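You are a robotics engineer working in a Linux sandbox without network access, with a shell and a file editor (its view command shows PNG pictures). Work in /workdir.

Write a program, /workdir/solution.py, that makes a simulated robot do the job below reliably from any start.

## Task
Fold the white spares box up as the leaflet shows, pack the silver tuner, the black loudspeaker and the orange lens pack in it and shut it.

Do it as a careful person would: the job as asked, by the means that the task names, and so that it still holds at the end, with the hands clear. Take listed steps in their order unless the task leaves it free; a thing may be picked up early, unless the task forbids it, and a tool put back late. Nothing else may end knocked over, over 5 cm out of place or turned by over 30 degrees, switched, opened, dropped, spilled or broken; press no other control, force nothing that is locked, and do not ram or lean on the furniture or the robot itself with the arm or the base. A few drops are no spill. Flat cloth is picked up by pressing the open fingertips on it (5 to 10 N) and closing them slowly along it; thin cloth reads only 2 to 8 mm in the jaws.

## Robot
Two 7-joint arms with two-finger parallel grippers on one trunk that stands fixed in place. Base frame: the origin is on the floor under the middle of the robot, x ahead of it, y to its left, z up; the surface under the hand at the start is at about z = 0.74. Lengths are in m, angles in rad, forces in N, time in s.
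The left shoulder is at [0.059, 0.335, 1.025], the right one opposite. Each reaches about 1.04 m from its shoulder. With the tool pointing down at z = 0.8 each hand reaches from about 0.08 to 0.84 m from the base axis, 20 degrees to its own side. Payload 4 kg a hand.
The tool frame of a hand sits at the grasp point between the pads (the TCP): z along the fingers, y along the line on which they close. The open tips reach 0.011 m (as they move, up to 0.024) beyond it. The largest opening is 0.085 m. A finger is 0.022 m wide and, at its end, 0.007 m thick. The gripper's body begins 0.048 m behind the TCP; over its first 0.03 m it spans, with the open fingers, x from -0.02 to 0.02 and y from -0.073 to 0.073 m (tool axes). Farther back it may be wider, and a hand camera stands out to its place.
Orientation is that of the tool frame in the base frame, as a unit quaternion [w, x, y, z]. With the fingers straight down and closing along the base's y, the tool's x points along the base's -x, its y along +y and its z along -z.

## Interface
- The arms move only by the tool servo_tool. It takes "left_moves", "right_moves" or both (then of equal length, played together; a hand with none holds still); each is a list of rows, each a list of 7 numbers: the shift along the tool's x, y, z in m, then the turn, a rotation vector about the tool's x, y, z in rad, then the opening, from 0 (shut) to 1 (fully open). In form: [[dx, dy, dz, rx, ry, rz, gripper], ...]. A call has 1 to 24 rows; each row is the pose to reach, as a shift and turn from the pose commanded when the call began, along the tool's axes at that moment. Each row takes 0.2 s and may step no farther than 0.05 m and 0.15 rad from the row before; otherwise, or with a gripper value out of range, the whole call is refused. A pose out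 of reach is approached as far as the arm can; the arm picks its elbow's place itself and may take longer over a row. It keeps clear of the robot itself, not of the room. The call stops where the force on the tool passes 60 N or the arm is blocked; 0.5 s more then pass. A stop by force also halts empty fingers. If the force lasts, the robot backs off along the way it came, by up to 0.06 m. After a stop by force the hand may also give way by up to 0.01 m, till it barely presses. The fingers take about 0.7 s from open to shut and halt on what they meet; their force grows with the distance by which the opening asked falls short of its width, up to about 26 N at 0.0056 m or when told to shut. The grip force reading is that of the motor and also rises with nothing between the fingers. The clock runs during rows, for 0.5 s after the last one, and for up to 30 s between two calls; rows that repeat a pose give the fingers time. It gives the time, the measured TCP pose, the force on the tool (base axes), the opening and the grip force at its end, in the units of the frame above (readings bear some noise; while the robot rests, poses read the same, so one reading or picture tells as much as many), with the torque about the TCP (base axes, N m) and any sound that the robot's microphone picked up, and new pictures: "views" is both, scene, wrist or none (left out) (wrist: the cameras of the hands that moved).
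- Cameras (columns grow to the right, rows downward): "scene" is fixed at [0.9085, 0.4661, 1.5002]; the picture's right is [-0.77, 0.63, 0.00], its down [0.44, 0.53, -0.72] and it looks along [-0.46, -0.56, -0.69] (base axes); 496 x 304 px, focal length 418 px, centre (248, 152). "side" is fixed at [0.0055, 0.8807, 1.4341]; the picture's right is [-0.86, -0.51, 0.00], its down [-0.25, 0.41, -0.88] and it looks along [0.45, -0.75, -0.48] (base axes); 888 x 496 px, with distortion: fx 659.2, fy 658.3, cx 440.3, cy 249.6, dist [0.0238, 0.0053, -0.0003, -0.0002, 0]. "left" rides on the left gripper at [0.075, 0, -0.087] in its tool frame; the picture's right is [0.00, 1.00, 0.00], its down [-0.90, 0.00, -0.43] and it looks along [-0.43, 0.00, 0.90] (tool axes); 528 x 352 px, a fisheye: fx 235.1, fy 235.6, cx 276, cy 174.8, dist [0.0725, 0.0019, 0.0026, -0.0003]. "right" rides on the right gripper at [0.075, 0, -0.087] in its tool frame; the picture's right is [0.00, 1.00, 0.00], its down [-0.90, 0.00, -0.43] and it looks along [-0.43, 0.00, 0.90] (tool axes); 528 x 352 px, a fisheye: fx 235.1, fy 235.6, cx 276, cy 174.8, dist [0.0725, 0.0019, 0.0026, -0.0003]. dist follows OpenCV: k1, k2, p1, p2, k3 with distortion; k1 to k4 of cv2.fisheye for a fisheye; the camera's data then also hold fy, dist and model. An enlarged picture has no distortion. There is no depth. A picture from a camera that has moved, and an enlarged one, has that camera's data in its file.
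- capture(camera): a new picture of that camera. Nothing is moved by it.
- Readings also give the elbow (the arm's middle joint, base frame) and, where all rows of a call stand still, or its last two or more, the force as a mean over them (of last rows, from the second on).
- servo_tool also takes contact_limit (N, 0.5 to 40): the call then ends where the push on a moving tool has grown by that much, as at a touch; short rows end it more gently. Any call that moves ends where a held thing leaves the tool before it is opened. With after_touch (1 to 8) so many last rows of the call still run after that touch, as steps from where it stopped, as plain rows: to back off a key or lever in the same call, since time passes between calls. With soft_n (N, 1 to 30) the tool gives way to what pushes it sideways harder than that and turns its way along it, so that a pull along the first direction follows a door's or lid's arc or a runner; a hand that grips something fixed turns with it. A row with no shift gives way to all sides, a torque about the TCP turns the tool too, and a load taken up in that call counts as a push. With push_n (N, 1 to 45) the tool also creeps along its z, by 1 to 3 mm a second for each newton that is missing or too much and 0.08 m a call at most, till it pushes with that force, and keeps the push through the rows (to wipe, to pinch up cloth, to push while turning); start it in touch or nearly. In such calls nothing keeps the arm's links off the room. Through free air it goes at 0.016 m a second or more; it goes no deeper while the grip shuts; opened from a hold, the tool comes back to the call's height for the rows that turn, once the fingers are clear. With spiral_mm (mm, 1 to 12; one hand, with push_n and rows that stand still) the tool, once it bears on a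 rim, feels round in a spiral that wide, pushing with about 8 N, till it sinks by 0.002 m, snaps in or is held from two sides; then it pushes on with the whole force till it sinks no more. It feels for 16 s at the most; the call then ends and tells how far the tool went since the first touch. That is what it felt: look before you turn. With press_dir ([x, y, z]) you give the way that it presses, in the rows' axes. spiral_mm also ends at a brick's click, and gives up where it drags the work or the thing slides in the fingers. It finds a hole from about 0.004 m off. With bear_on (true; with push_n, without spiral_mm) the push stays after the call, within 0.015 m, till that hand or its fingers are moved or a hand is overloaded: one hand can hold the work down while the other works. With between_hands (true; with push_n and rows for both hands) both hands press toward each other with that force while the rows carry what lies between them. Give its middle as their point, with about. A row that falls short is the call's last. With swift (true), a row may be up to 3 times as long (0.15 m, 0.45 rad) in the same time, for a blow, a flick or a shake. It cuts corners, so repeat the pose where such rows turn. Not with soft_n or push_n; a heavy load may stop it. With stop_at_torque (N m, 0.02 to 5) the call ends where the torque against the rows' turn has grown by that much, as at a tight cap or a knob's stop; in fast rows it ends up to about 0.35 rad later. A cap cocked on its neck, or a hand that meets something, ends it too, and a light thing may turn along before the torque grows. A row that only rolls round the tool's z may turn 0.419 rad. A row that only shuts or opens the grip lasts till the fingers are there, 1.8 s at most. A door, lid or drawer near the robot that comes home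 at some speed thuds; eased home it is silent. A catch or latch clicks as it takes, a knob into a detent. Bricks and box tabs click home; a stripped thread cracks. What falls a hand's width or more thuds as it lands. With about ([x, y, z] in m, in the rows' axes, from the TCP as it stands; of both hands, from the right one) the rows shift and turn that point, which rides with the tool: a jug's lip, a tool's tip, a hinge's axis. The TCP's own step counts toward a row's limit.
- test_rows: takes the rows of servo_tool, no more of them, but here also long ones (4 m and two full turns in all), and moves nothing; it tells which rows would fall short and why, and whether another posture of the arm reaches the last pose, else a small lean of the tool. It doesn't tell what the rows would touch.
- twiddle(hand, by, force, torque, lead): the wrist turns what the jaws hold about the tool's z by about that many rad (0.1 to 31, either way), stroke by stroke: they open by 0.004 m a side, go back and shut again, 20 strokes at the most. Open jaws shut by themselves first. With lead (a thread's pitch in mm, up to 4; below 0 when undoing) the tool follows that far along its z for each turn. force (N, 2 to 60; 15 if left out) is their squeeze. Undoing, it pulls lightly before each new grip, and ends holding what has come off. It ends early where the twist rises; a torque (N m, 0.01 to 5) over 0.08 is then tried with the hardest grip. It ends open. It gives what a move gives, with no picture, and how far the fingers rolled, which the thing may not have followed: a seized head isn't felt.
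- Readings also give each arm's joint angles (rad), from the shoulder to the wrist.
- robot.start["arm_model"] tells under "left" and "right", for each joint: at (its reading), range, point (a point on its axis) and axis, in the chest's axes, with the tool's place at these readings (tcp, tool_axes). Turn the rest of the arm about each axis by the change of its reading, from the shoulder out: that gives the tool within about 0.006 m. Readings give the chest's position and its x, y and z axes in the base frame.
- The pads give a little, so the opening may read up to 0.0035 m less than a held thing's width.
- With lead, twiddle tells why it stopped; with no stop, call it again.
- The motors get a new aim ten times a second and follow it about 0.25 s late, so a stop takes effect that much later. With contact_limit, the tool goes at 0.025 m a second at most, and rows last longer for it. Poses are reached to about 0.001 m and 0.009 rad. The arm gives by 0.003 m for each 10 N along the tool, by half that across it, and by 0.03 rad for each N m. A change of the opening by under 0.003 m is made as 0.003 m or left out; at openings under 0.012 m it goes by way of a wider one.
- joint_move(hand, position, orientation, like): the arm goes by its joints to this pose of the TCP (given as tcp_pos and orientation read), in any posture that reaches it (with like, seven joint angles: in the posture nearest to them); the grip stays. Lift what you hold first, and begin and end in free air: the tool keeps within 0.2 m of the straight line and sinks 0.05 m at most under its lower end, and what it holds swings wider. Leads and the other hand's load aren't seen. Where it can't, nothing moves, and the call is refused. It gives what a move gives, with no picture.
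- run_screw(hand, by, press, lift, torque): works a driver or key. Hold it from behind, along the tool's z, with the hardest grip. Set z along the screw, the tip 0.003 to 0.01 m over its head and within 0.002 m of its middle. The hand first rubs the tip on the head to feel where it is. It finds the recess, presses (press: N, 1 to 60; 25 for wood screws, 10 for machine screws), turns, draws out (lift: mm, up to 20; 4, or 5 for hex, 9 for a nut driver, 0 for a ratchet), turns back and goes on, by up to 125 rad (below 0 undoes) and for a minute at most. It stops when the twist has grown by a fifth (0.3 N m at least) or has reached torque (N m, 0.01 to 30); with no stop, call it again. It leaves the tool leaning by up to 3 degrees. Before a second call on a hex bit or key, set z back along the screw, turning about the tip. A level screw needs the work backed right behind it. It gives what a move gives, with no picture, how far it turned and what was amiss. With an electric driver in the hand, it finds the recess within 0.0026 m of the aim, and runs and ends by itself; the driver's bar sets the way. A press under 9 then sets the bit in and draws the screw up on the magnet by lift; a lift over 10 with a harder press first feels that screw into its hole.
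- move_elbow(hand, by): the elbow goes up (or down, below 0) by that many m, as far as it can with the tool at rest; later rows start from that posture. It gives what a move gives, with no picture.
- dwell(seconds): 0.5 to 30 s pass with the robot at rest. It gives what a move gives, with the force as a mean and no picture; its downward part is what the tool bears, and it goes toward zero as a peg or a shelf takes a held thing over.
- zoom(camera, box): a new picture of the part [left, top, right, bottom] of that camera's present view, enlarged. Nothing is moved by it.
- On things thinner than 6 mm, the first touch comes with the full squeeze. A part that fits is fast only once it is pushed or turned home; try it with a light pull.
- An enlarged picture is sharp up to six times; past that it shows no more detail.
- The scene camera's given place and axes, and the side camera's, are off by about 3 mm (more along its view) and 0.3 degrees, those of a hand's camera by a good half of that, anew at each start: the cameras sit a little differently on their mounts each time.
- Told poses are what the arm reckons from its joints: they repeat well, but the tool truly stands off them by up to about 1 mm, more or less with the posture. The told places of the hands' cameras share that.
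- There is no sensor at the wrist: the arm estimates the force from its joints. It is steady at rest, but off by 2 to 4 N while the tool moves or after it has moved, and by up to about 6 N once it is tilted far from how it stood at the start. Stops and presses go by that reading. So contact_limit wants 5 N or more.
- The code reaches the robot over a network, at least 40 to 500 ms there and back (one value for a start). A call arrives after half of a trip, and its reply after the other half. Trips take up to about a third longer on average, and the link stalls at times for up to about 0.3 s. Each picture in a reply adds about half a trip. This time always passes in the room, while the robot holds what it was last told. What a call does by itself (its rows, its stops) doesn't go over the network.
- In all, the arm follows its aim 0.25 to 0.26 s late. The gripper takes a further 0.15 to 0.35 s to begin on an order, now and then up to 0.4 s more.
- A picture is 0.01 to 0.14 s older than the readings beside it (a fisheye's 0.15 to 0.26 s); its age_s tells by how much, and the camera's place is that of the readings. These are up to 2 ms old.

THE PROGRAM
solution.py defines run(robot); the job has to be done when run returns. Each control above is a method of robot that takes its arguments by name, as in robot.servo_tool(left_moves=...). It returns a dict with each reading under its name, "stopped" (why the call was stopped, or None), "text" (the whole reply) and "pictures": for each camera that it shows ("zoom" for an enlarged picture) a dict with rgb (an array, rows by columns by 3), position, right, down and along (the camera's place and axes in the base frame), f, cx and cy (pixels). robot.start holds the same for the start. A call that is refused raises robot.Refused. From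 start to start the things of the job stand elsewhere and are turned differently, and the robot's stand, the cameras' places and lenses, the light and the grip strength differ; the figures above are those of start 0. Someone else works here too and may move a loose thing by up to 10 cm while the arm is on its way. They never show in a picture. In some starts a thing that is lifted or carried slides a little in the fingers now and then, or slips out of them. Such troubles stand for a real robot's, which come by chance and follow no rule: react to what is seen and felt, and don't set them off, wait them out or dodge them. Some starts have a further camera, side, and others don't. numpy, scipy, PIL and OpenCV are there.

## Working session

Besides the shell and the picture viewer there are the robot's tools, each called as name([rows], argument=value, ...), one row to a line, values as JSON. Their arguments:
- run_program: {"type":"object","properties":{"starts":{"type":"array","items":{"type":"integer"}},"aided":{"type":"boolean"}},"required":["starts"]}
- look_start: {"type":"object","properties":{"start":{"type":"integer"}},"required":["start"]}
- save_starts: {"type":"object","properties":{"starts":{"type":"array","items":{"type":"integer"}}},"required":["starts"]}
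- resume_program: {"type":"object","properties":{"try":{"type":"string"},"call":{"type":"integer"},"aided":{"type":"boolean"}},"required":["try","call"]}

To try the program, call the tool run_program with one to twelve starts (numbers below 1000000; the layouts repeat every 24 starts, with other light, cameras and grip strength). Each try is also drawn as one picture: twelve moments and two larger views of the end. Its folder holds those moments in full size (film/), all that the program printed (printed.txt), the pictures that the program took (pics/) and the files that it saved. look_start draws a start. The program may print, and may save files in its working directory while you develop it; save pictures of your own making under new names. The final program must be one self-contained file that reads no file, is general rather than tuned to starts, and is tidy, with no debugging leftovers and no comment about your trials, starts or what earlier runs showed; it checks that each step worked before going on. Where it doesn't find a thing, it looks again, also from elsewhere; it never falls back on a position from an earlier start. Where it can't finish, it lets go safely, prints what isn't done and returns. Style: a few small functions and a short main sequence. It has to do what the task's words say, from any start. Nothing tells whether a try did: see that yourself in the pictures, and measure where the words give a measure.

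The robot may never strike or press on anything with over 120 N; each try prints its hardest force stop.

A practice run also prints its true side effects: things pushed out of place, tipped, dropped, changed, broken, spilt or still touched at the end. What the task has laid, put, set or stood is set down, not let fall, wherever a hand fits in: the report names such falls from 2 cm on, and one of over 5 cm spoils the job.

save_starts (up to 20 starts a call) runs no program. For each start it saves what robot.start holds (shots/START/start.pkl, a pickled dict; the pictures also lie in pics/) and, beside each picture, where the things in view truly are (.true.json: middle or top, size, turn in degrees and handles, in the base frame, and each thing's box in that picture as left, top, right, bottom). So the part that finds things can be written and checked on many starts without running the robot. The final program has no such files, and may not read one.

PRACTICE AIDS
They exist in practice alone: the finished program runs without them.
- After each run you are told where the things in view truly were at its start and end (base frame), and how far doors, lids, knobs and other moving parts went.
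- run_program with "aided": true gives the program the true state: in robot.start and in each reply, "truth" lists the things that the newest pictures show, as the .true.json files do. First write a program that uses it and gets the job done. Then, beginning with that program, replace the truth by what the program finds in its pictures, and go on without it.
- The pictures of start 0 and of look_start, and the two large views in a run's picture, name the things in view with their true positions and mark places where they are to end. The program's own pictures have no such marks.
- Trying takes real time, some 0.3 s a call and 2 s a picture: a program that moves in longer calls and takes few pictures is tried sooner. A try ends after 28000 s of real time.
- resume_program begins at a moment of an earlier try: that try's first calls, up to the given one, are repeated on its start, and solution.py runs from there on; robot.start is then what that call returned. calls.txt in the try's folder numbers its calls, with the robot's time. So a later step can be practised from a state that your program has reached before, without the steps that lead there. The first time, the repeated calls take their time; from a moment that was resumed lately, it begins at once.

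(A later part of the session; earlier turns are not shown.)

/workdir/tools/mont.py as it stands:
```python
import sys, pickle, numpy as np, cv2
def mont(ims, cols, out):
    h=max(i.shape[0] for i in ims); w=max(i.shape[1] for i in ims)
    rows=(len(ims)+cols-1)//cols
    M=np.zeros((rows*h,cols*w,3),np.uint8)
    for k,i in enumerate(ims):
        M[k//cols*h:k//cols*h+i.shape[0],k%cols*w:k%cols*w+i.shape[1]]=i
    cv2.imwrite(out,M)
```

View /workdir/view/m_right0.png

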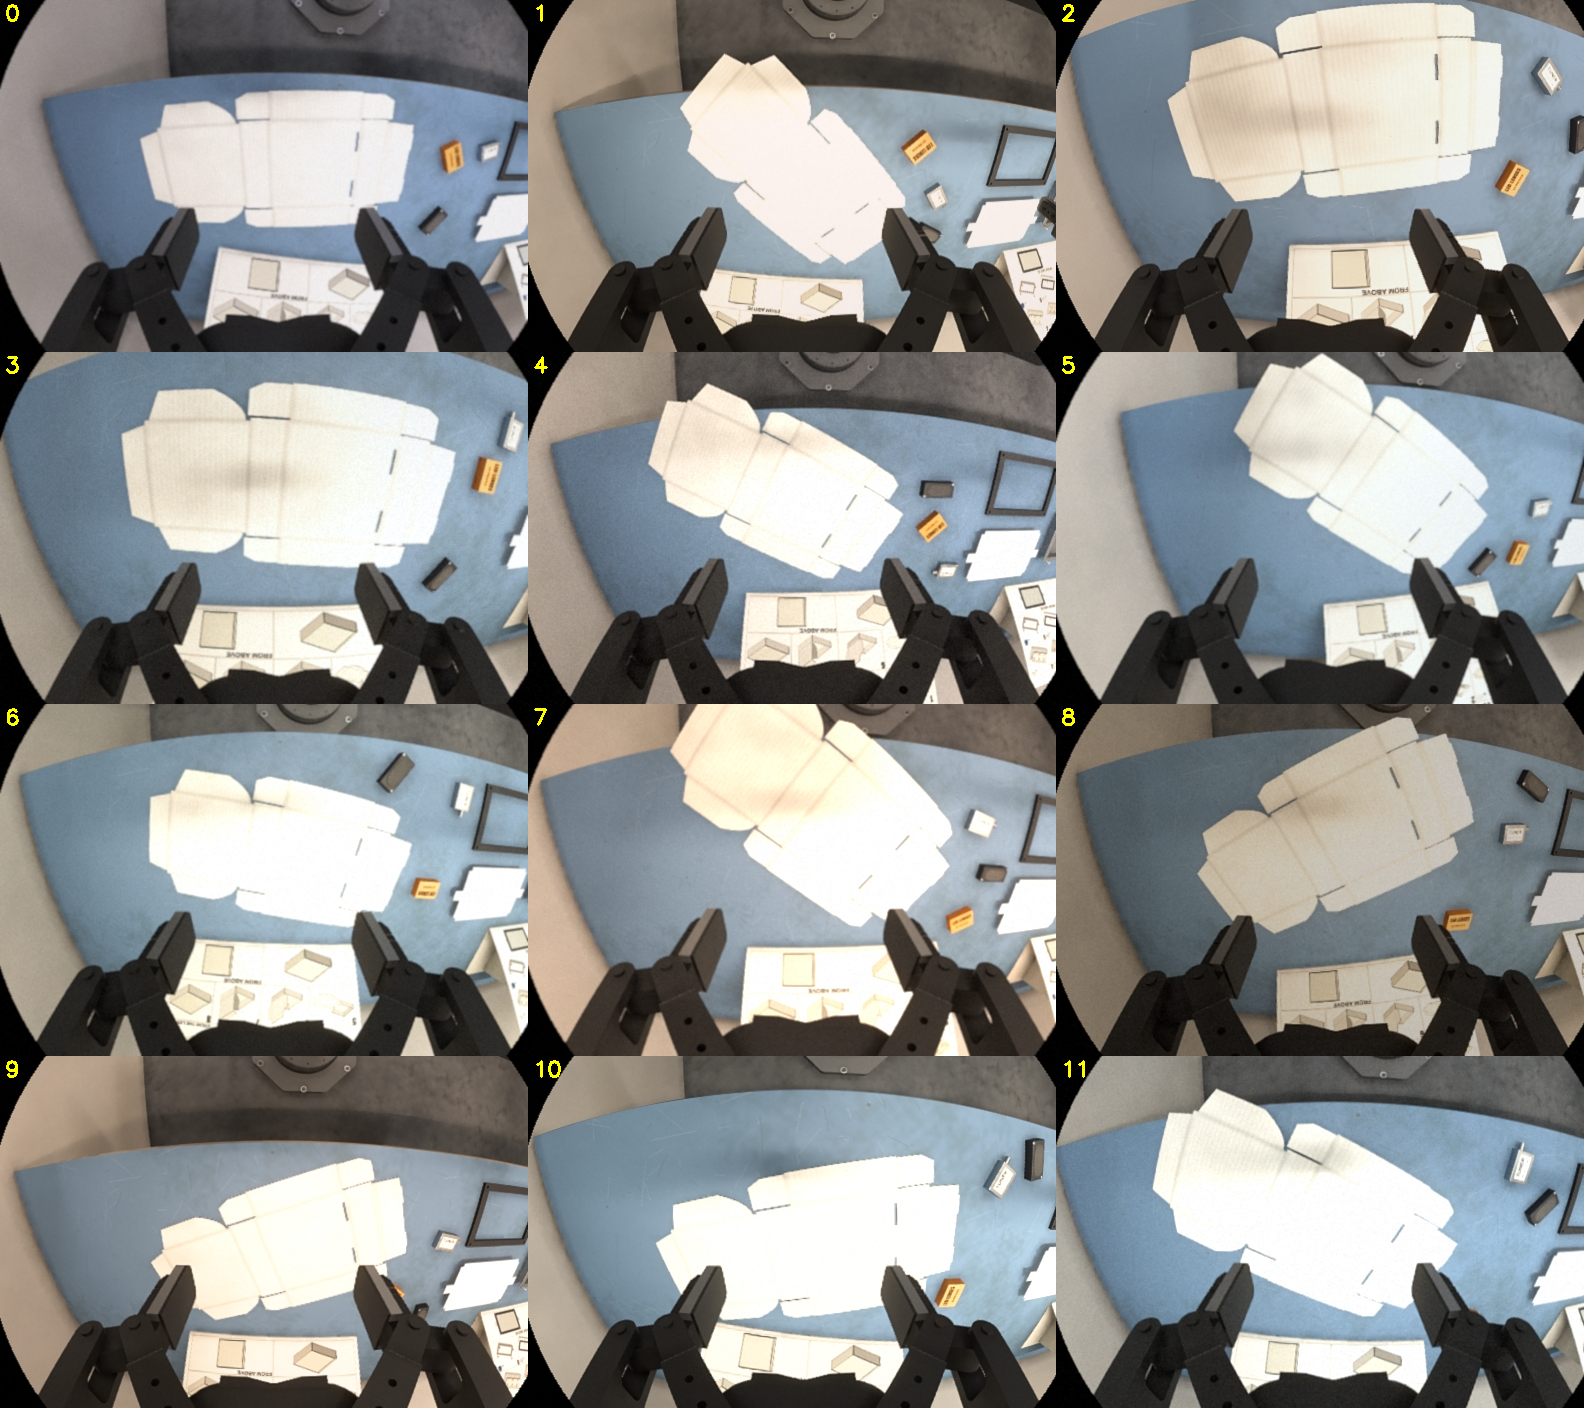

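View /workdir/view/m_scene0.png

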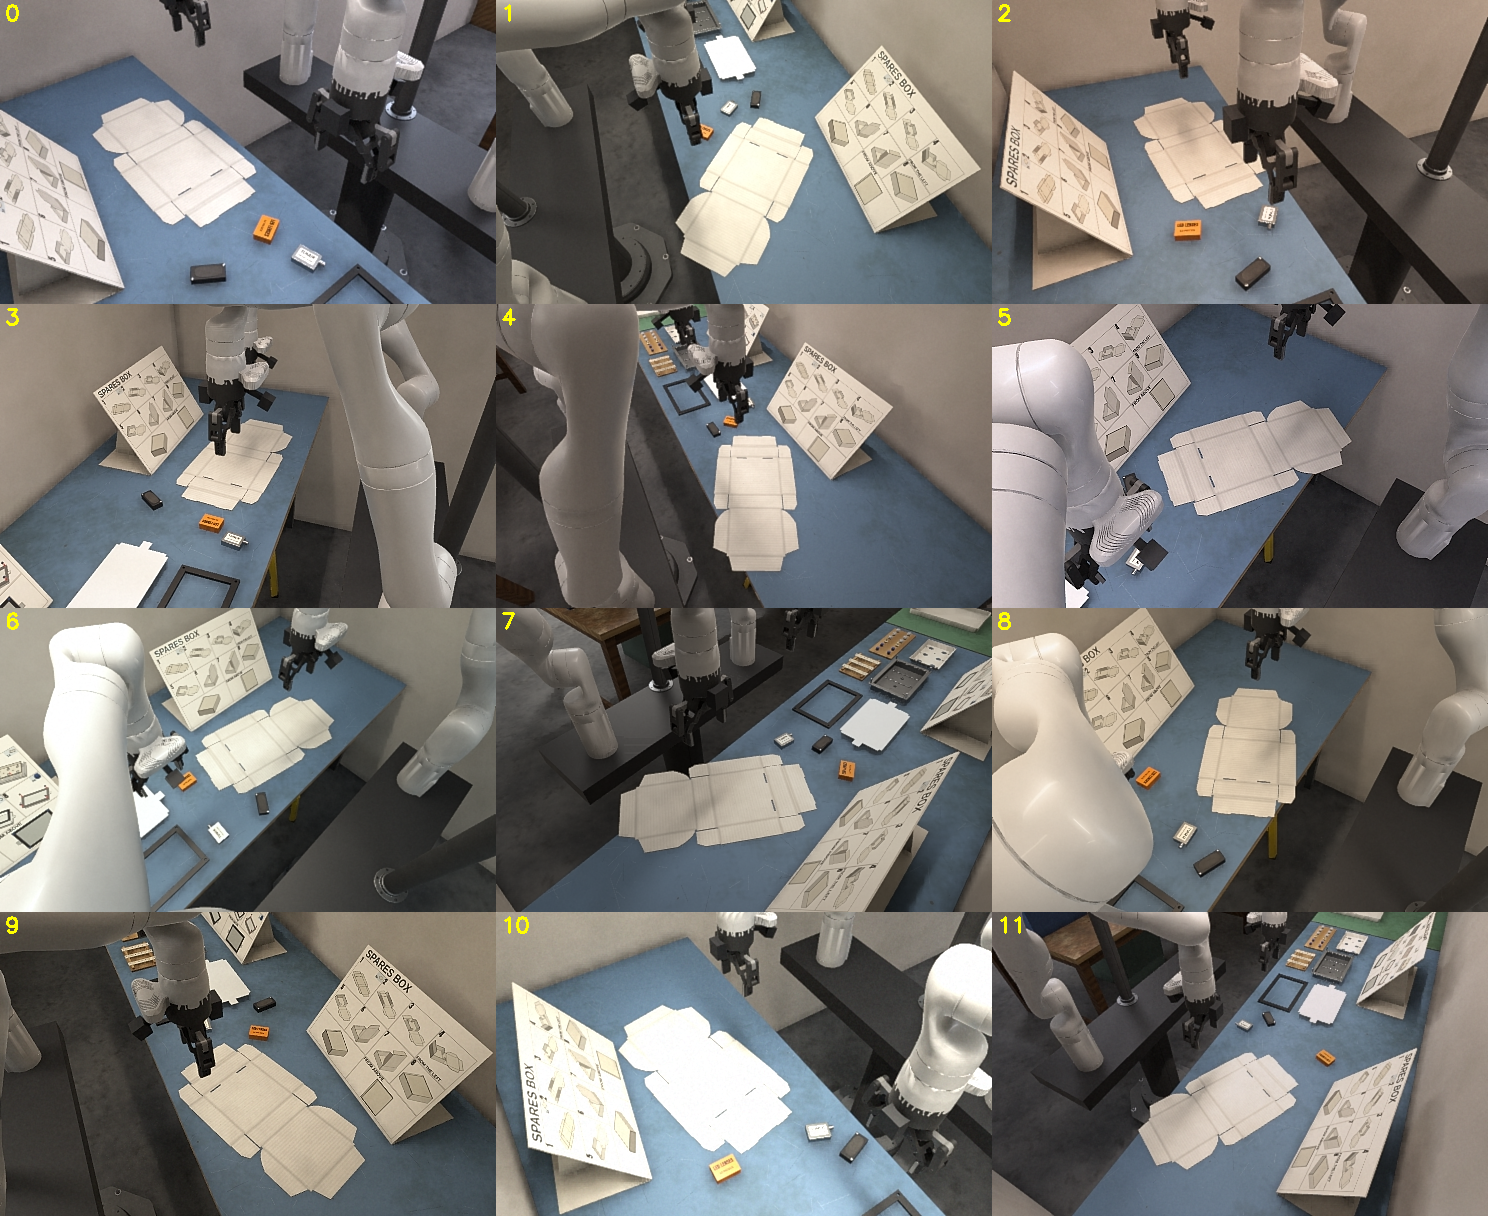

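```bash
cd /workdir; cat > solution.py <<'E'
import numpy as np, cv2, json
from scipy.spatial.transform import Rotation as Rot

def pose(r, h):
    q = r[h + "_orientation"]
    return np.array(r[h + "_tcp_pos"]), Rot.from_quat([q[1], q[2], q[3], q[0]]).as_matrix()

def go(robot, r, h, p, R, g=1.0):
    p0, R0 = pose(r, h)
    d = R0.T @ (np.array(p) - p0); w = Rot.from_matrix(R0.T @ R).as_rotvec()
    n = int(max(np.linalg.norm(d) / 0.04, np.linalg.norm(w) / 0.12)) + 1
    rows = [[*(d * k / n), *(w * k / n), g] for k in range(1, n + 1)]
    return robot.servo_tool(**{h + "_moves": rows})

def run(robot):
    r = robot.start
    print(json.dumps(r.get("truth"), indent=0)[:200])
    D = np.diag([-1.0, 1, -1])
    r = go(robot, r, "right", [0.62, -0.28, 1.02], Rot.from_euler("y", -0.7).as_matrix() @ D)
    print(r["text"])
    robot.capture(camera="right")
    for box in ([130, 40, 280, 140], [270, 40, 420, 140], [130, 120, 280, 220], [270, 120, 420, 220], [100,20,450,253]):
        robot.zoom(camera="right", box=box)
    r = go(robot, r, "right", [0.56, -0.25, 1.0], D)
    robot.capture(camera="right")
    robot.zoom(camera="side", box=[245, 90, 455, 270])
E
```

```text
(no output)
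```

run_program(starts=[0], aided=true)

```text
start 0: the program ran to its end; ended at 4 s after 10 calls; force stops 0; side effects: none; picture: runs/003_start0/film.png
truly, at the start (base frame, m): white spares box middle [0.559, -0.215, 0.741], turned -179.0 degrees; silver tuner middle [0.513, 0.183, 0.748], turned 106.0 degrees; white spares box inside top [0.559, -0.217, 0.743], turned -179.0 degrees; black loudspeaker middle [0.691, 0.078, 0.749], turned -34.0 degrees; orange lens pack middle [0.531, 0.071, 0.75], turned 28.0 degrees; white spares box right back ear middle [0.45, -0.323, 0.741], turned to 0.0 degrees (shut 90.0, open 0.0); white spares box right side middle [0.448, -0.217, 0.741], turned to 0.0 degrees (shut 90.0, open 0.0); white spares box back wall middle [0.561, -0.321, 0.741], turned to -0.0 degrees (shut 90.0, open 0.0); white spares box right lid wing middle [0.462, -0.428, 0.741], turned to 0.0 degrees (shut 90.0, open 0.0); black panel frame middle [0.516, 0.365, 0.744], turned -90.0 degrees; white spares box lid middle [0.563, -0.422, 0.741], turned to 0.0 degrees (shut 90.0, open 0.0); white spares box right front ear middle [0.446, -0.11, 0.741], turned to -0.0 degrees (shut 90.0, open 0.0); white spares box front wall middle [0.557, -0.109, 0.741], turned to -0.0 degrees (shut 90.0, open 0.0); white spares box left back ear middle [0.672, -0.319, 0.741], turned to 0.0 degrees (shut 90.0, open 0.0); white spares box left side middle [0.67, -0.213, 0.741], turned to 0.0 degrees (shut 90.0, open 0.0); small diffuser middle [0.696, 0.355, 0.761], turned -90.0 degrees
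truly, at the end (base frame, m): white spares box middle [0.559, -0.215, 0.741], turned -179.0 degrees; silver tuner middle [0.513, 0.183, 0.748], turned 106.0 degrees; white spares box inside top [0.559, -0.217, 0.743], turned -179.0 degrees; black loudspeaker middle [0.691, 0.078, 0.749], turned -34.0 degrees; orange lens pack middle [0.531, 0.071, 0.75], turned 28.0 degrees; white spares box back wall middle [0.561, -0.321, 0.741], turned to -0.0 degrees (shut 90.0, open 0.0); white spares box right side middle [0.448, -0.217, 0.741], turned to 0.0 degrees (shut 90.0, open 0.0); white spares box left side middle [0.67, -0.213, 0.741], turned to 0.0 degrees (shut 90.0, open 0.0); white spares box right back ear middle [0.45, -0.323, 0.741], turned to 0.0 degrees (shut 90.0, open 0.0); white spares box left back ear middle [0.672, -0.319, 0.741], turned to 0.0 degrees (shut 90.0, open 0.0); white spares box front wall middle [0.557, -0.109, 0.741], turned to -0.0 degrees (shut 90.0, open 0.0); white spares box wall top middle [0.556, -0.081, 0.741], turned to -0.0 degrees (shut 90.0, open 0.0); white spares box lid middle [0.563, -0.422, 0.741], turned to 0.0 degrees (shut 90.0, open 0.0); white spares box right front ear middle [0.446, -0.11, 0.741], turned to -0.0 degrees (shut 90.0, open 0.0); white spares box left front ear middle [0.668, -0.105, 0.741], turned to -0.0 degrees (shut 90.0, open 0.0); white spares box inner wall middle [0.556, -0.054, 0.741], turned to 0.0 degrees (shut 90.0, open 0.0)
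truly, parts that move: white spares box right back ear turns from 90 (shut) to 0 (open) degrees: 0 at the start, 0 to 0 on the way, 0 at the end; white spares box right side turns from 90 (shut) to 0 (open) degrees: 0 at the start, 0 to 0 on the way, 0 at the end; white spares box back wall turns from 90 (shut) to 0 (open) degrees: -0 at the start, -0 to -0 on the way, -0 at the end; white spares box right lid wing turns from 90 (shut) to 0 (open) degrees: 0 at the start, 0 to 0 on the way, 0 at the end; white spares box lid turns from 90 (shut) to 0 (open) degrees: 0 at the start, 0 to 0 on the way, 0 at the end; white spares box right front ear turns from 90 (shut) to 0 (open) degrees: -0 at the start, -0 to -0 on the way, -0 at the end; white spares box front wall turns from 90 (shut) to 0 (open) degrees: -0 at the start, -0 to -0 on the way, -0 at the end; white spares box left back ear turns from 90 (shut) to 0 (open) degrees: 0 at the start, 0 to 0 on the way, 0 at the end
[
{
"name": "white spares box",
"centre": [
0.559,
-0.215,
0.741
],
"size": [
0.173,
0.163,
0.003
],
"yaw": -179.0,
"tilt": 0,
"foot_top_z": [
0.74,
0.743
]
},
{
"name": "silver tuner",
"centre": [
0.
time: 2.0
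left_tcp_pos: [0.5035, 0.2037, 1.0493]
left_orientation: [0.0, 0.001, 1.0, 0.0]
left_contact_force: [-0.7, -0.7, 0.2]
left_torque: [0.15, -0.05, -0.01]
left_gripper_width: 0.0853
left_grip_force: 0.1
left_joint angles: [-0.175, 0.461, -0.721, 1.368, 0.302, 1.422, 2.606]
left_elbow: [0.2391, 0.3691, 1.4041]
right_tcp_pos: [0.6204, -0.2798, 1.0209]
right_orientation: [0.344, 0.0, 0.939, 0.001]
right_contact_force: [-1.4, -0.3, 1.3]
right_torque: [0.07, -0.2, -0.17]
right_gripper_width: 0.0853
right_grip_force: 0.1
right_joint angles: [-0.707, 0.52, -1.206, 1.888, 1.271, 0.681, 1.957]
right_elbow: [0.2089, -0.4702, 1.3932]
right joints allow a turn about the tool's z of: [6.283, -1.047]
chest position: [-0.0001, -0.0001, 1.0248]
chest axes: [[1.0, 0.0, 0.0], [0.0, 1.0, 0.0], [0.0, 0.0, 1.0]]
```

```bash
cd /workdir; ls -R runs; cat runs/003_start0/calls.txt
```

```text
runs:
003_start0

runs/003_start0:
calls.txt
film
film.png
pics
printed.txt
solution.py

runs/003_start0/film:
00_0s.png
01_0s.png
02_0s.png
03_0s.png
04_0s.png
05_0s.png
06_4s.png
07_4s.png
08_4s.png
09_4s.png
10_4s.png
11_4s.png

runs/003_start0/pics:
000_left.json
000_left.png
000_right.json
000_right.png
000_scene.json
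000_scene.png
000_side.json
000_side.png
002_right.json
002_right.png
003_zoom.json
003_zoom.png
004_zoom.json
004_zoom.png
005_zoom.json
005_zoom.png
006_zoom.json
006_zoom.png
007_zoom.json
007_zoom.png
009_right.json
009_right.png
010_zoom.json
010_zoom.png
1 2.0 s servo_tool
2 2.0 s capture
3 2.1 s zoom
4 2.2 s zoom
5 2.3 s zoom
6 2.4 s zoom
7 2.5 s zoom
8 4.2 s servo_tool
9 4.3 s capture
10 4.4 s zoom
```

View /workdir/runs/003_start0/pics/007_zoom.png

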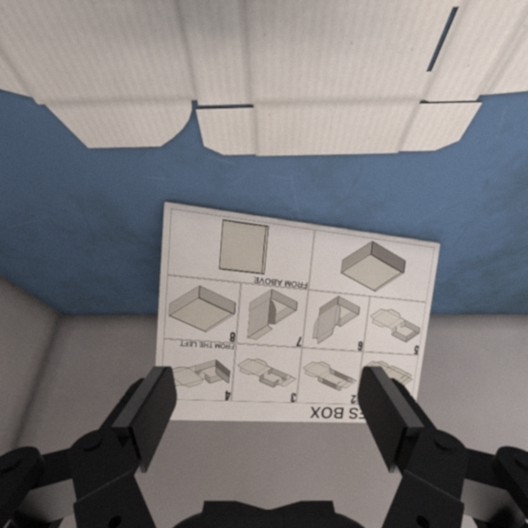

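View /workdir/runs/003_start0/pics/002_right.png

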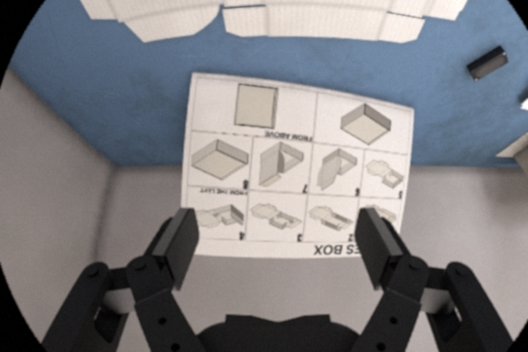

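```bash
cd /workdir; python3 - <<'E'
s=open('solution.py').read()
s=s[:s.index('def run')]+'''def run(robot):
    r = robot.start
    print(json.dumps(r.get("truth")))
    D = np.diag([-1.0, 1, -1])
    r = go(robot, r, "right", [0.68, -0.26, 1.08], Rot.from_euler("y", -1.0).as_matrix() @ D)
    robot.capture(camera="right")
    for y in (60,110,160):
        for x in (170,235,300,365):
            robot.zoom(camera="right", box=[x-10,y-10,x+80,y+80])
'''
open('solution.py','w').write(s)
E
```

```text
(no output)
```

run_program(starts=[0], aided=true)

```text
start 0: the program ran to its end; ended at 4 s after 14 calls; force stops 0; side effects: none; picture: runs/004_start0/film.png
truly, at the start (base frame, m): white spares box middle [0.559, -0.215, 0.741], turned -179.0 degrees; silver tuner middle [0.513, 0.183, 0.748], turned 106.0 degrees; white spares box inside top [0.559, -0.217, 0.743], turned -179.0 degrees; black loudspeaker middle [0.691, 0.078, 0.749], turned -34.0 degrees; orange lens pack middle [0.531, 0.071, 0.75], turned 28.0 degrees; white spares box right back ear middle [0.45, -0.323, 0.741], turned to 0.0 degrees (shut 90.0, open 0.0); white spares box right side middle [0.448, -0.217, 0.741], turned to 0.0 degrees (shut 90.0, open 0.0); white spares box back wall middle [0.561, -0.321, 0.741], turned to -0.0 degrees (shut 90.0, open 0.0); white spares box right lid wing middle [0.462, -0.428, 0.741], turned to 0.0 degrees (shut 90.0, open 0.0); black panel frame middle [0.516, 0.365, 0.744], turned -90.0 degrees; white spares box lid middle [0.563, -0.422, 0.741], turned to 0.0 degrees (shut 90.0, open 0.0); white spares box right front ear middle [0.446, -0.11, 0.741], turned to -0.0 degrees (shut 90.0, open 0.0); white spares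 box front wall middle [0.557, -0.109, 0.741], turned to -0.0 degrees (shut 90.0, open 0.0); white spares box left back ear middle [0.672, -0.319, 0.741], turned to 0.0 degrees (shut 90.0, open 0.0); white spares box left side middle [0.67, -0.213, 0.741], turned to 0.0 degrees (shut 90.0, open 0.0); small diffuser middle [0.696, 0.355, 0.761], turned -90.0 degrees
truly, at the end (base frame, m): white spares box middle [0.559, -0.215, 0.741], turned -179.0 degrees; silver tuner middle [0.513, 0.183, 0.748], turned 106.0 degrees; white spares box inside top [0.559, -0.217, 0.743], turned -179.0 degrees; black loudspeaker middle [0.691, 0.078, 0.749], turned -34.0 degrees; orange lens pack middle [0.531, 0.071, 0.75], turned 28.0 degrees; leaflet middle [0.889, -0.226, 0.873], turned -101.0 degrees; white spares box left side middle [0.67, -0.213, 0.741], turned to 0.0 degrees (shut 90.0, open 0.0); white spares box left back ear middle [0.672, -0.319, 0.741], turned to 0.0 degrees (shut 90.0, open 0.0); black panel frame middle [0.516, 0.365, 0.744], turned -90.0 degrees; white spares box back wall middle [0.561, -0.321, 0.741], turned to -0.0 degrees (shut 90.0, open 0.0); white spares box left front ear middle [0.668, -0.105, 0.741], turned to -0.0 degrees (shut 90.0, open 0.0); white spares box left lid wing middle [0.664, -0.423, 0.741], turned to 0.0 degrees (shut 90.0, open 0.0); small diffuser middle [0.696, 0.355, 0.761], turned -90.0 degrees; white spares box front wall middle [0.557, -0.109, 0.741], turned to -0.0 degrees (shut 90.0, open 0.0); white spares box lid middle [0.563, -0.422, 0.741], turned to 0.0 degrees (shut 90.0, open 0.0); white spares box wall top middle [0.556, -0.081, 0.741], turned to -0.0 degrees (shut 90.0, open 0.0)
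truly, parts that move: white spares box right back ear turns from 90 (shut) to 0 (open) degrees: 0 at the start, 0 to 0 on the way, 0 at the end; white spares box right side turns from 90 (shut) to 0 (open) degrees: 0 at the start, 0 to 0 on the way, 0 at the end; white spares box back wall turns from 90 (shut) to 0 (open) degrees: -0 at the start, -0 to -0 on the way, -0 at the end; white spares box right lid wing turns from 90 (shut) to 0 (open) degrees: 0 at the start, 0 to 0 on the way, 0 at the end; white spares box lid turns from 90 (shut) to 0 (open) degrees: 0 at the start, 0 to 0 on the way, 0 at the end; white spares box right front ear turns from 90 (shut) to 0 (open) degrees: -0 at the start, -0 to -0 on the way, -0 at the end; white spares box front wall turns from 90 (shut) to 0 (open) degrees: -0 at the start, -0 to -0 on the way, -0 at the end; white spares box left back ear turns from 90 (shut) to 0 (open) degrees: 0 at the start, 0 to 0 on the way, 0 at the end
"size": [0.146, 0.126], "yaw": -179.0}, {"name": "black loudspeaker", "centre": [0.691, 0.078, 0.749], "size": [0.07, 0.032, 0.019], "yaw": -34.0, "tilt": 0, "foot_top_z": [0.74, 0.759]}, {"name": "orange lens pack", "centre": [0.531, 0.071, 0.75], "size": [0.056, 0.04, 0.02], "yaw": 28.0, "tilt": 0, "foot_top_z": [0.74, 0.76]}, {"name": "white spares box right back ear", "centre": [0.45, -0.323, 0.741], "handles": [[0.455, -0.344, 0.741]], "moves": "turns", "axis": [-1.0, -0.02, 0.0], "pivot": [0.449, -0.296, 0.741], "now": 0.0, "shut_open": [90.0, 0.0]}, {"name": "white spares box right side", "centre": [0.448, -0.217, 0.741], "moves": "turns", "axis": [-0.02, 1.0, 0.0], "pivot": [0.472, -0.217, 0.741], "now": 0.0, "shut_open": [90.0, 0.0]}, {"name": "white spares box back wall", "centre": [0.561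, -0.321, 0.741], "moves": "turns", "axis": [-1.0, -0.02, 0.0], "pivot": [0.561, -0.297, 0.741], "now": -0.0, "shut_open": [90.0, 0.0]}, {"name": "white spares box right lid wing", "centre": [0.462, -0.428, 0.741], "handles": [[0.449, -0.439, 0.741]], "moves": "turns", "axis": [-0.02, 1.0, 0.0], "pivot": [0.481, -0.424, 0.741], "now": 0.0, "shut_open": [90.0, 0.0]}, {"name": "black panel frame", "centre": [0.516, 0.365, 0.744], "size": [0.228, 0.148, 0.009], "yaw": -90.0, "tilt": 0, "foot_top_z": [0.74, 0.749]}, {"name": "white spares box lid", "centre": [0.563, -0.422, 0.741], "moves": "turns", "axis": [-1.0, -0.02, 0.0], "pivot": [0.562, -0.346, 0.741], "now": 0.0, "shut_open": [90.0, 0.0]}, {"name": "white spares box right front ear", "centre": [0.446, -0.11, 0.741], "handles": [[0.45, -0.087, 0.741]], "moves": "turns", "axis": [1.0, 0.02, 0.0], "pivot": [0.446, -0.139, 0.741], "now": -0.0, "shut_open": [90.0, 0.0]}, {"name": "white spares box front wall", "centre": [0.557, -0.109, 0.741], "moves": "turns", "axis": [1.0, 0.02, 0.0], "pivot": [0.557, -0.134, 0.741], "now": -0.0, "shut_open": [90.0, 0.0]}, {"name": "white spares box left back ear", "centre": [0.672, -0.319, 0.741], "handles": [[0.663, -0.34, 0.741]], "moves": "turns", "axis": [-1.0, -0.02, 0.0], "pivot": [0.672, -0.291, 0.741], "now": 0.0, "shut_open": [90.0, 0.0]}, {"name": "white spares box left side", "centre": [0.67, -0.213, 0.741], "moves": "turns", "axis": [0.02, -1.0, 0.0], "pivot": [0.645, -0.213, 0.741], "now": 0.0, "shut_open": [90.0, 0.0]}, {"name": "small diffuser", "centre": [0.696, 0.355, 0.761], "size": [0.266, 0.142, 0.002], "yaw": -90.0, "tilt": 0, "foot_top_z": [0.76, 0.762]}]
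```

```bash
cd /workdir; python3 - <<'E'
import sys; sys.path.insert(0,'tools')
from mont import *
import glob
fs=sorted(glob.glob('runs/004_start0/pics/*zoom.png'))
ims=[cv2.resize(cv2.imread(f)[::-1,::-1],(450,450),interpolation=cv2.INTER_AREA) for f in fs][::-1]
mont(ims,4,'view/a.png')
E
```

```text
(no output)
```

View /workdir/view/a.png

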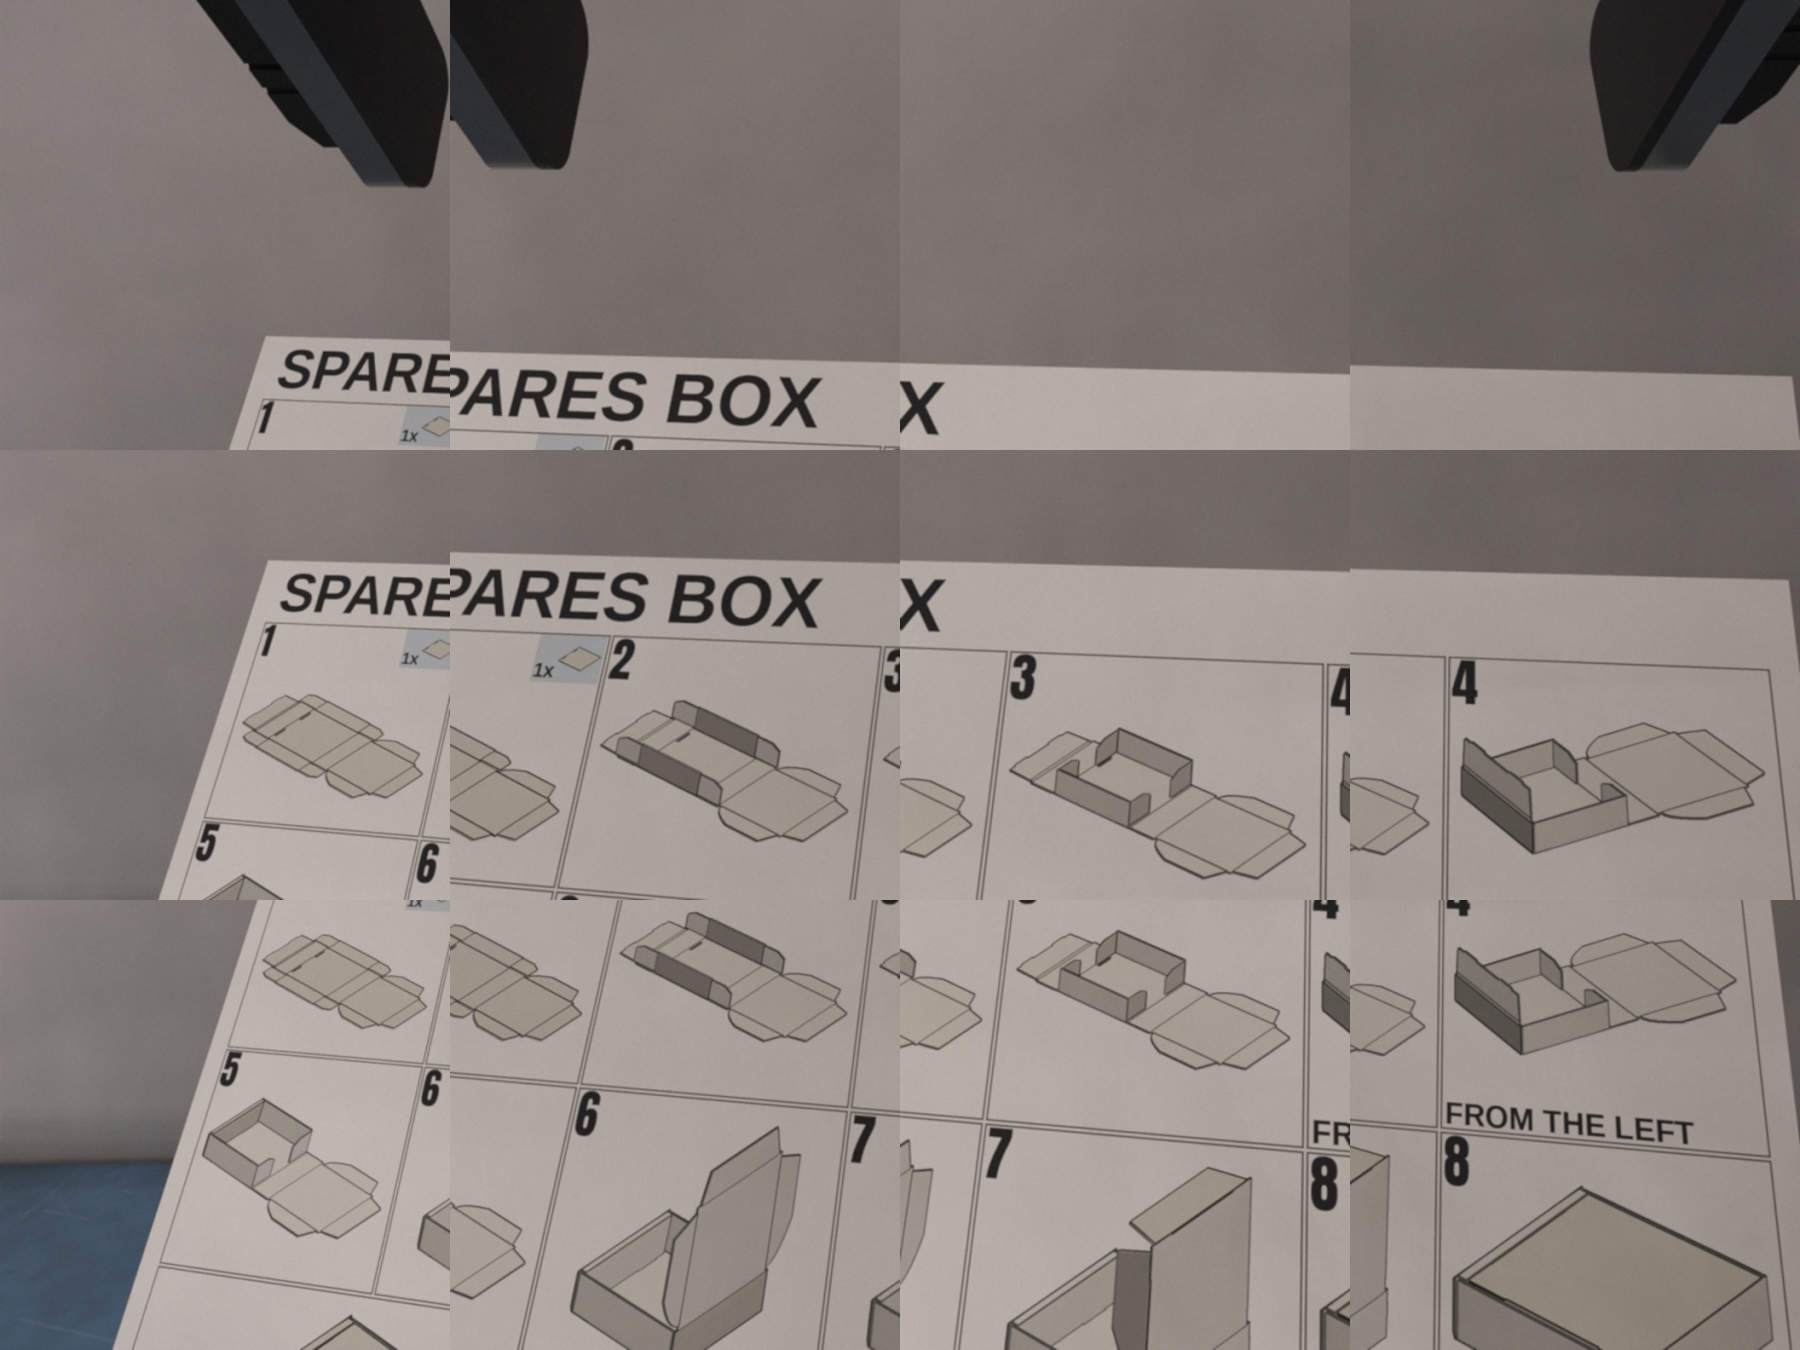

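```bash
cd /workdir; python3 - <<'E'
import json,glob,numpy as np,collections
A=collections.defaultdict(list)
for s in range(24):
    T={}
    for f in glob.glob(f'shots/{s}/pics/*.true.json'):
        for t in json.load(open(f))['things']: T[t['name']]=t
    b=T['white spares box']; c=np.array(b['centre']); 
    # better yaw from lid centre
    a=np.radians(b['yaw']); 
    R=np.array([[np.cos(a),-np.sin(a),0],[np.sin(a),np.cos(a),0],[0,0,1]])
    for n,t in T.items():
        if 'moves' in t:
            A[n].append([*(R.T@(np.array(t['centre'])-c)),*(R.T@(np.array(t['pivot'])-c)),*(R.T@np.array(t['axis'])),*t['shut_open'],*( (R.T@(np.array(t['handles'][0])-c)) if 'handles' in t else [0,0,0])])
np.set_printoptions(precision=4,suppress=True,linewidth=200)
for n,v in A.items(): print(n[17:].ljust(18),len(v),np.mean(v,0))
E
```

```text
right back ear     24 [ 0.1109  0.1058  0.      0.1118  0.0783  0.      0.9999  0.0005  0.     90.      0.      0.1067  0.1266  0.    ]
right side         23 [ 0.1111 -0.0001  0.      0.0864 -0.0001  0.      0.0002 -1.      0.     90.      0.      0.      0.      0.    ]
back wall          24 [-0.      0.1063  0.     -0.      0.0816  0.      0.9999  0.0005  0.     90.      0.      0.      0.      0.    ]
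right lid wing     21 [ 0.1011  0.2105  0.      0.0821  0.2073  0.      0.0002 -1.0001  0.     90.      0.      0.115   0.2217  0.    ]
lid                21 [ 0.0001  0.2073  0.      0.0001  0.1305  0.      1.0001  0.0001  0.     90.      0.      0.      0.      0.    ]
right front ear    20 [ 0.1111 -0.1073  0.      0.1118 -0.0781  0.     -1.     -0.0015  0.     90.      0.      0.1069 -0.1301  0.    ]
front wall         19 [-0.0001 -0.1063  0.     -0.0002 -0.0815  0.     -0.9999 -0.0002  0.     90.      0.      0.      0.      0.    ]
left back ear      17 [-0.1109  0.1058  0.     -0.1116  0.0783  0.      1.0002 -0.0008  0.     90.      0.     -0.1011  0.1269  0.    ]
left side          18 [-0.1111  0.0001  0.     -0.0865  0.0002  0.     -0.0005  1.      0.     90.      0.      0.      0.      0.    ]
lid flap           5 [ 0.0009  0.3033  0.      0.0008  0.2836  0.      0.9988 -0.0043  0.     90.      0.      0.0011  0.3165  0.    ]
left lid wing      8 [-0.1006  0.2105  0.     -0.0817  0.2075  0.      0.0031  1.      0.     90.      0.     -0.1145  0.222   0.    ]
left front ear     5 [-0.1113 -0.1077  0.     -0.112  -0.0785  0.     -0.9986 -0.0018  0.     90.      0.     -0.1013 -0.1302  0.    ]
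wall top           13 [ 0.0002 -0.1342  0.      0.0002 -0.1305  0.     -0.9997 -0.0018  0.     90.      0.      0.      0.      0.    ]
inner wall         11 [ 0.0003 -0.1617  0.      0.0003 -0.1374  0.     -0.9989 -0.0037  0.     90.      0.      0.0006 -0.1777  0.    ]
```

```bash
cd /workdir
python3 - <<'E'
s=open('solution.py').read()
s=s[:s.index('def run')]+'''def run(robot):
    r = robot.start
    D = np.diag([-1.0, 1, -1])
    r = go(robot, r, "right", [0.62, -0.28, 1.02], Rot.from_euler("y", -0.7).as_matrix() @ D)
    robot.zoom(camera="right", box=[175, 65, 425, 215])
    T = Rot.from_euler("y", 0.44).as_matrix() @ D
    for y in (-0.45, -0.3, -0.12):
        r = go(robot, r, "right", [0.60, y, 0.88], T)
        robot.zoom(camera="right", box=[136, 35, 416, 315])
    r = go(robot, r, "right", [0.56, -0.2, 0.85], D, 0)
    r = go(robot, r, "left", [0.56, 0.1, 0.85], Rot.from_euler("z", -0.5).as_matrix() @ D, 0)
    print([t["name"] for t in r["truth"]])
    robot.zoom(camera="side", box=[250, 50, 550, 350])
    robot.zoom(camera="scene", box=[100, 0, 350, 250])
'''
open('solution.py','w').write(s)
E
```

```text
(no output)
```

run_program(starts=[0], aided=true)

```text
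start 0: the program ran to its end; ended at 11 s after 12 calls; force stops 0; side effects: none; picture: runs/005_start0/film.png
truly, at the start (base frame, m): white spares box middle [0.559, -0.215, 0.741], turned -179.0 degrees; silver tuner middle [0.513, 0.183, 0.748], turned 106.0 degrees; white spares box inside top [0.559, -0.217, 0.743], turned -179.0 degrees; black loudspeaker middle [0.691, 0.078, 0.749], turned -34.0 degrees; orange lens pack middle [0.531, 0.071, 0.75], turned 28.0 degrees; white spares box right back ear middle [0.45, -0.323, 0.741], turned to 0.0 degrees (shut 90.0, open 0.0); white spares box right side middle [0.448, -0.217, 0.741], turned to 0.0 degrees (shut 90.0, open 0.0); white spares box back wall middle [0.561, -0.321, 0.741], turned to -0.0 degrees (shut 90.0, open 0.0); white spares box right lid wing middle [0.462, -0.428, 0.741], turned to 0.0 degrees (shut 90.0, open 0.0); black panel frame middle [0.516, 0.365, 0.744], turned -90.0 degrees; white spares box lid middle [0.563, -0.422, 0.741], turned to 0.0 degrees (shut 90.0, open 0.0); white spares box right front ear middle [0.446, -0.11, 0.741], turned to -0.0 degrees (shut 90.0, open 0.0); white spares box front wall middle [0.557, -0.109, 0.741], turned to -0.0 degrees (shut 90.0, open 0.0); white spares box left back ear middle [0.672, -0.319, 0.741], turned to 0.0 degrees (shut 90.0, open 0.0); white spares box left side middle [0.67, -0.213, 0.741], turned to 0.0 degrees (shut 90.0, open 0.0); small diffuser middle [0.696, 0.355, 0.761], turned -90.0 degrees
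truly, at the end (base frame, m): white spares box middle [0.559, -0.215, 0.741], turned -179.0 degrees; silver tuner middle [0.513, 0.183, 0.748], turned 106.0 degrees; white spares box inside top [0.559, -0.217, 0.743], turned -179.0 degrees; black loudspeaker middle [0.691, 0.078, 0.749], turned -34.0 degrees; orange lens pack middle [0.531, 0.071, 0.75], turned 28.0 degrees; white spares box front wall middle [0.557, -0.109, 0.741], turned to -0.0 degrees (shut 90.0, open 0.0); white spares box left side middle [0.67, -0.213, 0.741], turned to 0.0 degrees (shut 90.0, open 0.0); white spares box right side middle [0.448, -0.217, 0.741], turned to 0.0 degrees (shut 90.0, open 0.0); white spares box wall top middle [0.556, -0.081, 0.741], turned to -0.0 degrees (shut 90.0, open 0.0); white spares box back wall middle [0.561, -0.321, 0.741], turned to -0.0 degrees (shut 90.0, open 0.0); white spares box left front ear middle [0.668, -0.105, 0.741], turned to -0.0 degrees (shut 90.0, open 0.0); white spares box right front ear middle [0.446, -0.11, 0.741], turned to -0.0 degrees (shut 90.0, open 0.0); white spares box inner wall middle [0.556, -0.054, 0.741], turned to 0.0 degrees (shut 90.0, open 0.0); white spares box left back ear middle [0.672, -0.319, 0.741], turned to 0.0 degrees (shut 90.0, open 0.0); white spares box right back ear middle [0.45, -0.323, 0.741], turned to 0.0 degrees (shut 90.0, open 0.0); white spares box lid middle [0.563, -0.422, 0.741], turned to 0.0 degrees (shut 90.0, open 0.0)
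truly, parts that move: white spares box right back ear turns from 90 (shut) to 0 (open) degrees: 0 at the start, 0 to 0 on the way, 0 at the end; white spares box right side turns from 90 (shut) to 0 (open) degrees: 0 at the start, 0 to 0 on the way, 0 at the end; white spares box back wall turns from 90 (shut) to 0 (open) degrees: -0 at the start, -0 to -0 on the way, -0 at the end; white spares box right lid wing turns from 90 (shut) to 0 (open) degrees: 0 at the start, 0 to 0 on the way, 0 at the end; white spares box lid turns from 90 (shut) to 0 (open) degrees: 0 at the start, 0 to 0 on the way, 0 at the end; white spares box right front ear turns from 90 (shut) to 0 (open) degrees: -0 at the start, -0 to -0 on the way, -0 at the end; white spares box front wall turns from 90 (shut) to 0 (open) degrees: -0 at the start, -0 to -0 on the way, -0 at the end; white spares box left back ear turns from 90 (shut) to 0 (open) degrees: 0 at the start, 0 to 0 on the way, 0 at the end
['white spares box', 'silver tuner', 'white spares box inside', 'black loudspeaker', 'orange lens pack', 'white spares box front wall', 'white spares box left side', 'white spares box right side', 'white spares box wall top', 'white spares box back wall', 'white spares box left front ear', 'white spares box right front ear', 'white spares box inner wall', 'white spares box left back ear', 'white spares box right back ear', 'white spares box lid']
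```

```bash
cd /workdir; cat > tools/cam.py <<'E'
import numpy as np, cv2, json
def load(f):
    c=json.load(open(f[:-4]+'.json'))
    for k in ('position','right','down','along'): c[k]=np.array(c[k])
    c['rgb']=cv2.imread(f)[...,::-1].copy()
    return c
def project(c,P):
    d=np.asarray(P,float)-c['position']
    x,y,z=d@c['right'],d@c['down'],d@c['along']
    if c.get('model')=='fisheye':
        r=np.hypot(x,y)+1e-12; t=np.arctan2(r,z); k=c['dist']
        s=t*(1+k[0]*t**2+k[1]*t**4+k[2]*t**6+k[3]*t**8)/r
        u,v=x*s,y*s
    else:
        u,v=x/z,y/z
        if 'dist' in c:
            k=c['dist']; r2=u*u+v*v; s=1+k[0]*r2+k[1]*r2*r2
            u,v=u*s+2*k[2]*u*v+k[3]*(r2+2*u*u),v*s+k[2]*(r2+2*v*v)+2*k[3]*u*v
    return np.stack([c['cx']+c['f']*u,c['cy']+c.get('fy',c['f'])*v],-1)
E
python3 - <<'E'
import sys; sys.path.insert(0,'tools')
from mont import *
from cam import *
import glob
fs=sorted(glob.glob('runs/005_start0/pics/*zoom.png')); print(fs)
a=np.radians(-178.8); R=np.array([[np.cos(a),-np.sin(a)],[np.sin(a),np.cos(a)]])
s=3.0
xs=np.arange(-160,160,1/s); ys=np.arange(-200,340,1/s)
Y,X=np.meshgrid(ys,xs)
P=np.stack([X,Y],-1)/1000@R.T+[0.5588,-0.2152]
P=np.concatenate([P,np.full(X.shape+(1,),0.743)],-1)
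out=np.zeros(X.shape+(3,),np.uint8)
for f,(lo,hi) in zip(fs[1:4],[(165,400),(-10,165),(-300,-10)]):
    c=load(f); uv=project(c,P).astype(np.float32)-0.5
    im=cv2.remap(c['rgb'],uv[...,0],uv[...,1],cv2.INTER_CUBIC)
    m=(Y>lo)&(Y<=hi); out[m]=im[m]
out=out[...,::-1].copy()
for x in range(-160,160,20):
    cv2.line(out,(0,int((x+160)*s)),(14,int((x+160)*s)),(0,0,255)); cv2.putText(out,str(x),(16,int((x+160)*s)+4),0,0.4,(0,255,255))
for y in range(-200,340,20):
    cv2.line(out,(int((y+200)*s),0),(int((y+200)*s),14),(0,0,255)); cv2.putText(out,str(y),(int((y+200)*s)-10,28),0,0.4,(0,255,255))
cv2.imwrite('view/a.png',out)
ims=[cv2.imread(f) for f in [fs[0],fs[4],fs[5]]]; print([i.shape for i in ims])
ims[0]=ims[0][::-1,::-1]
ims=[cv2.resize(i,None,fx=560/i.shape[1],fy=560/i.shape[1]) for i in ims]
mont(ims,3,'view/b.png')
E
```

```text
['runs/005_start0/pics/002_zoom.png', 'runs/005_start0/pics/004_zoom.png', 'runs/005_start0/pics/007_zoom.png', 'runs/005_start0/pics/009_zoom.png', 'runs/005_start0/pics/013_zoom.png', 'runs/005_start0/pics/014_zoom.png']
[(528, 528, 3), (498, 888, 3), (304, 496, 3)]
```

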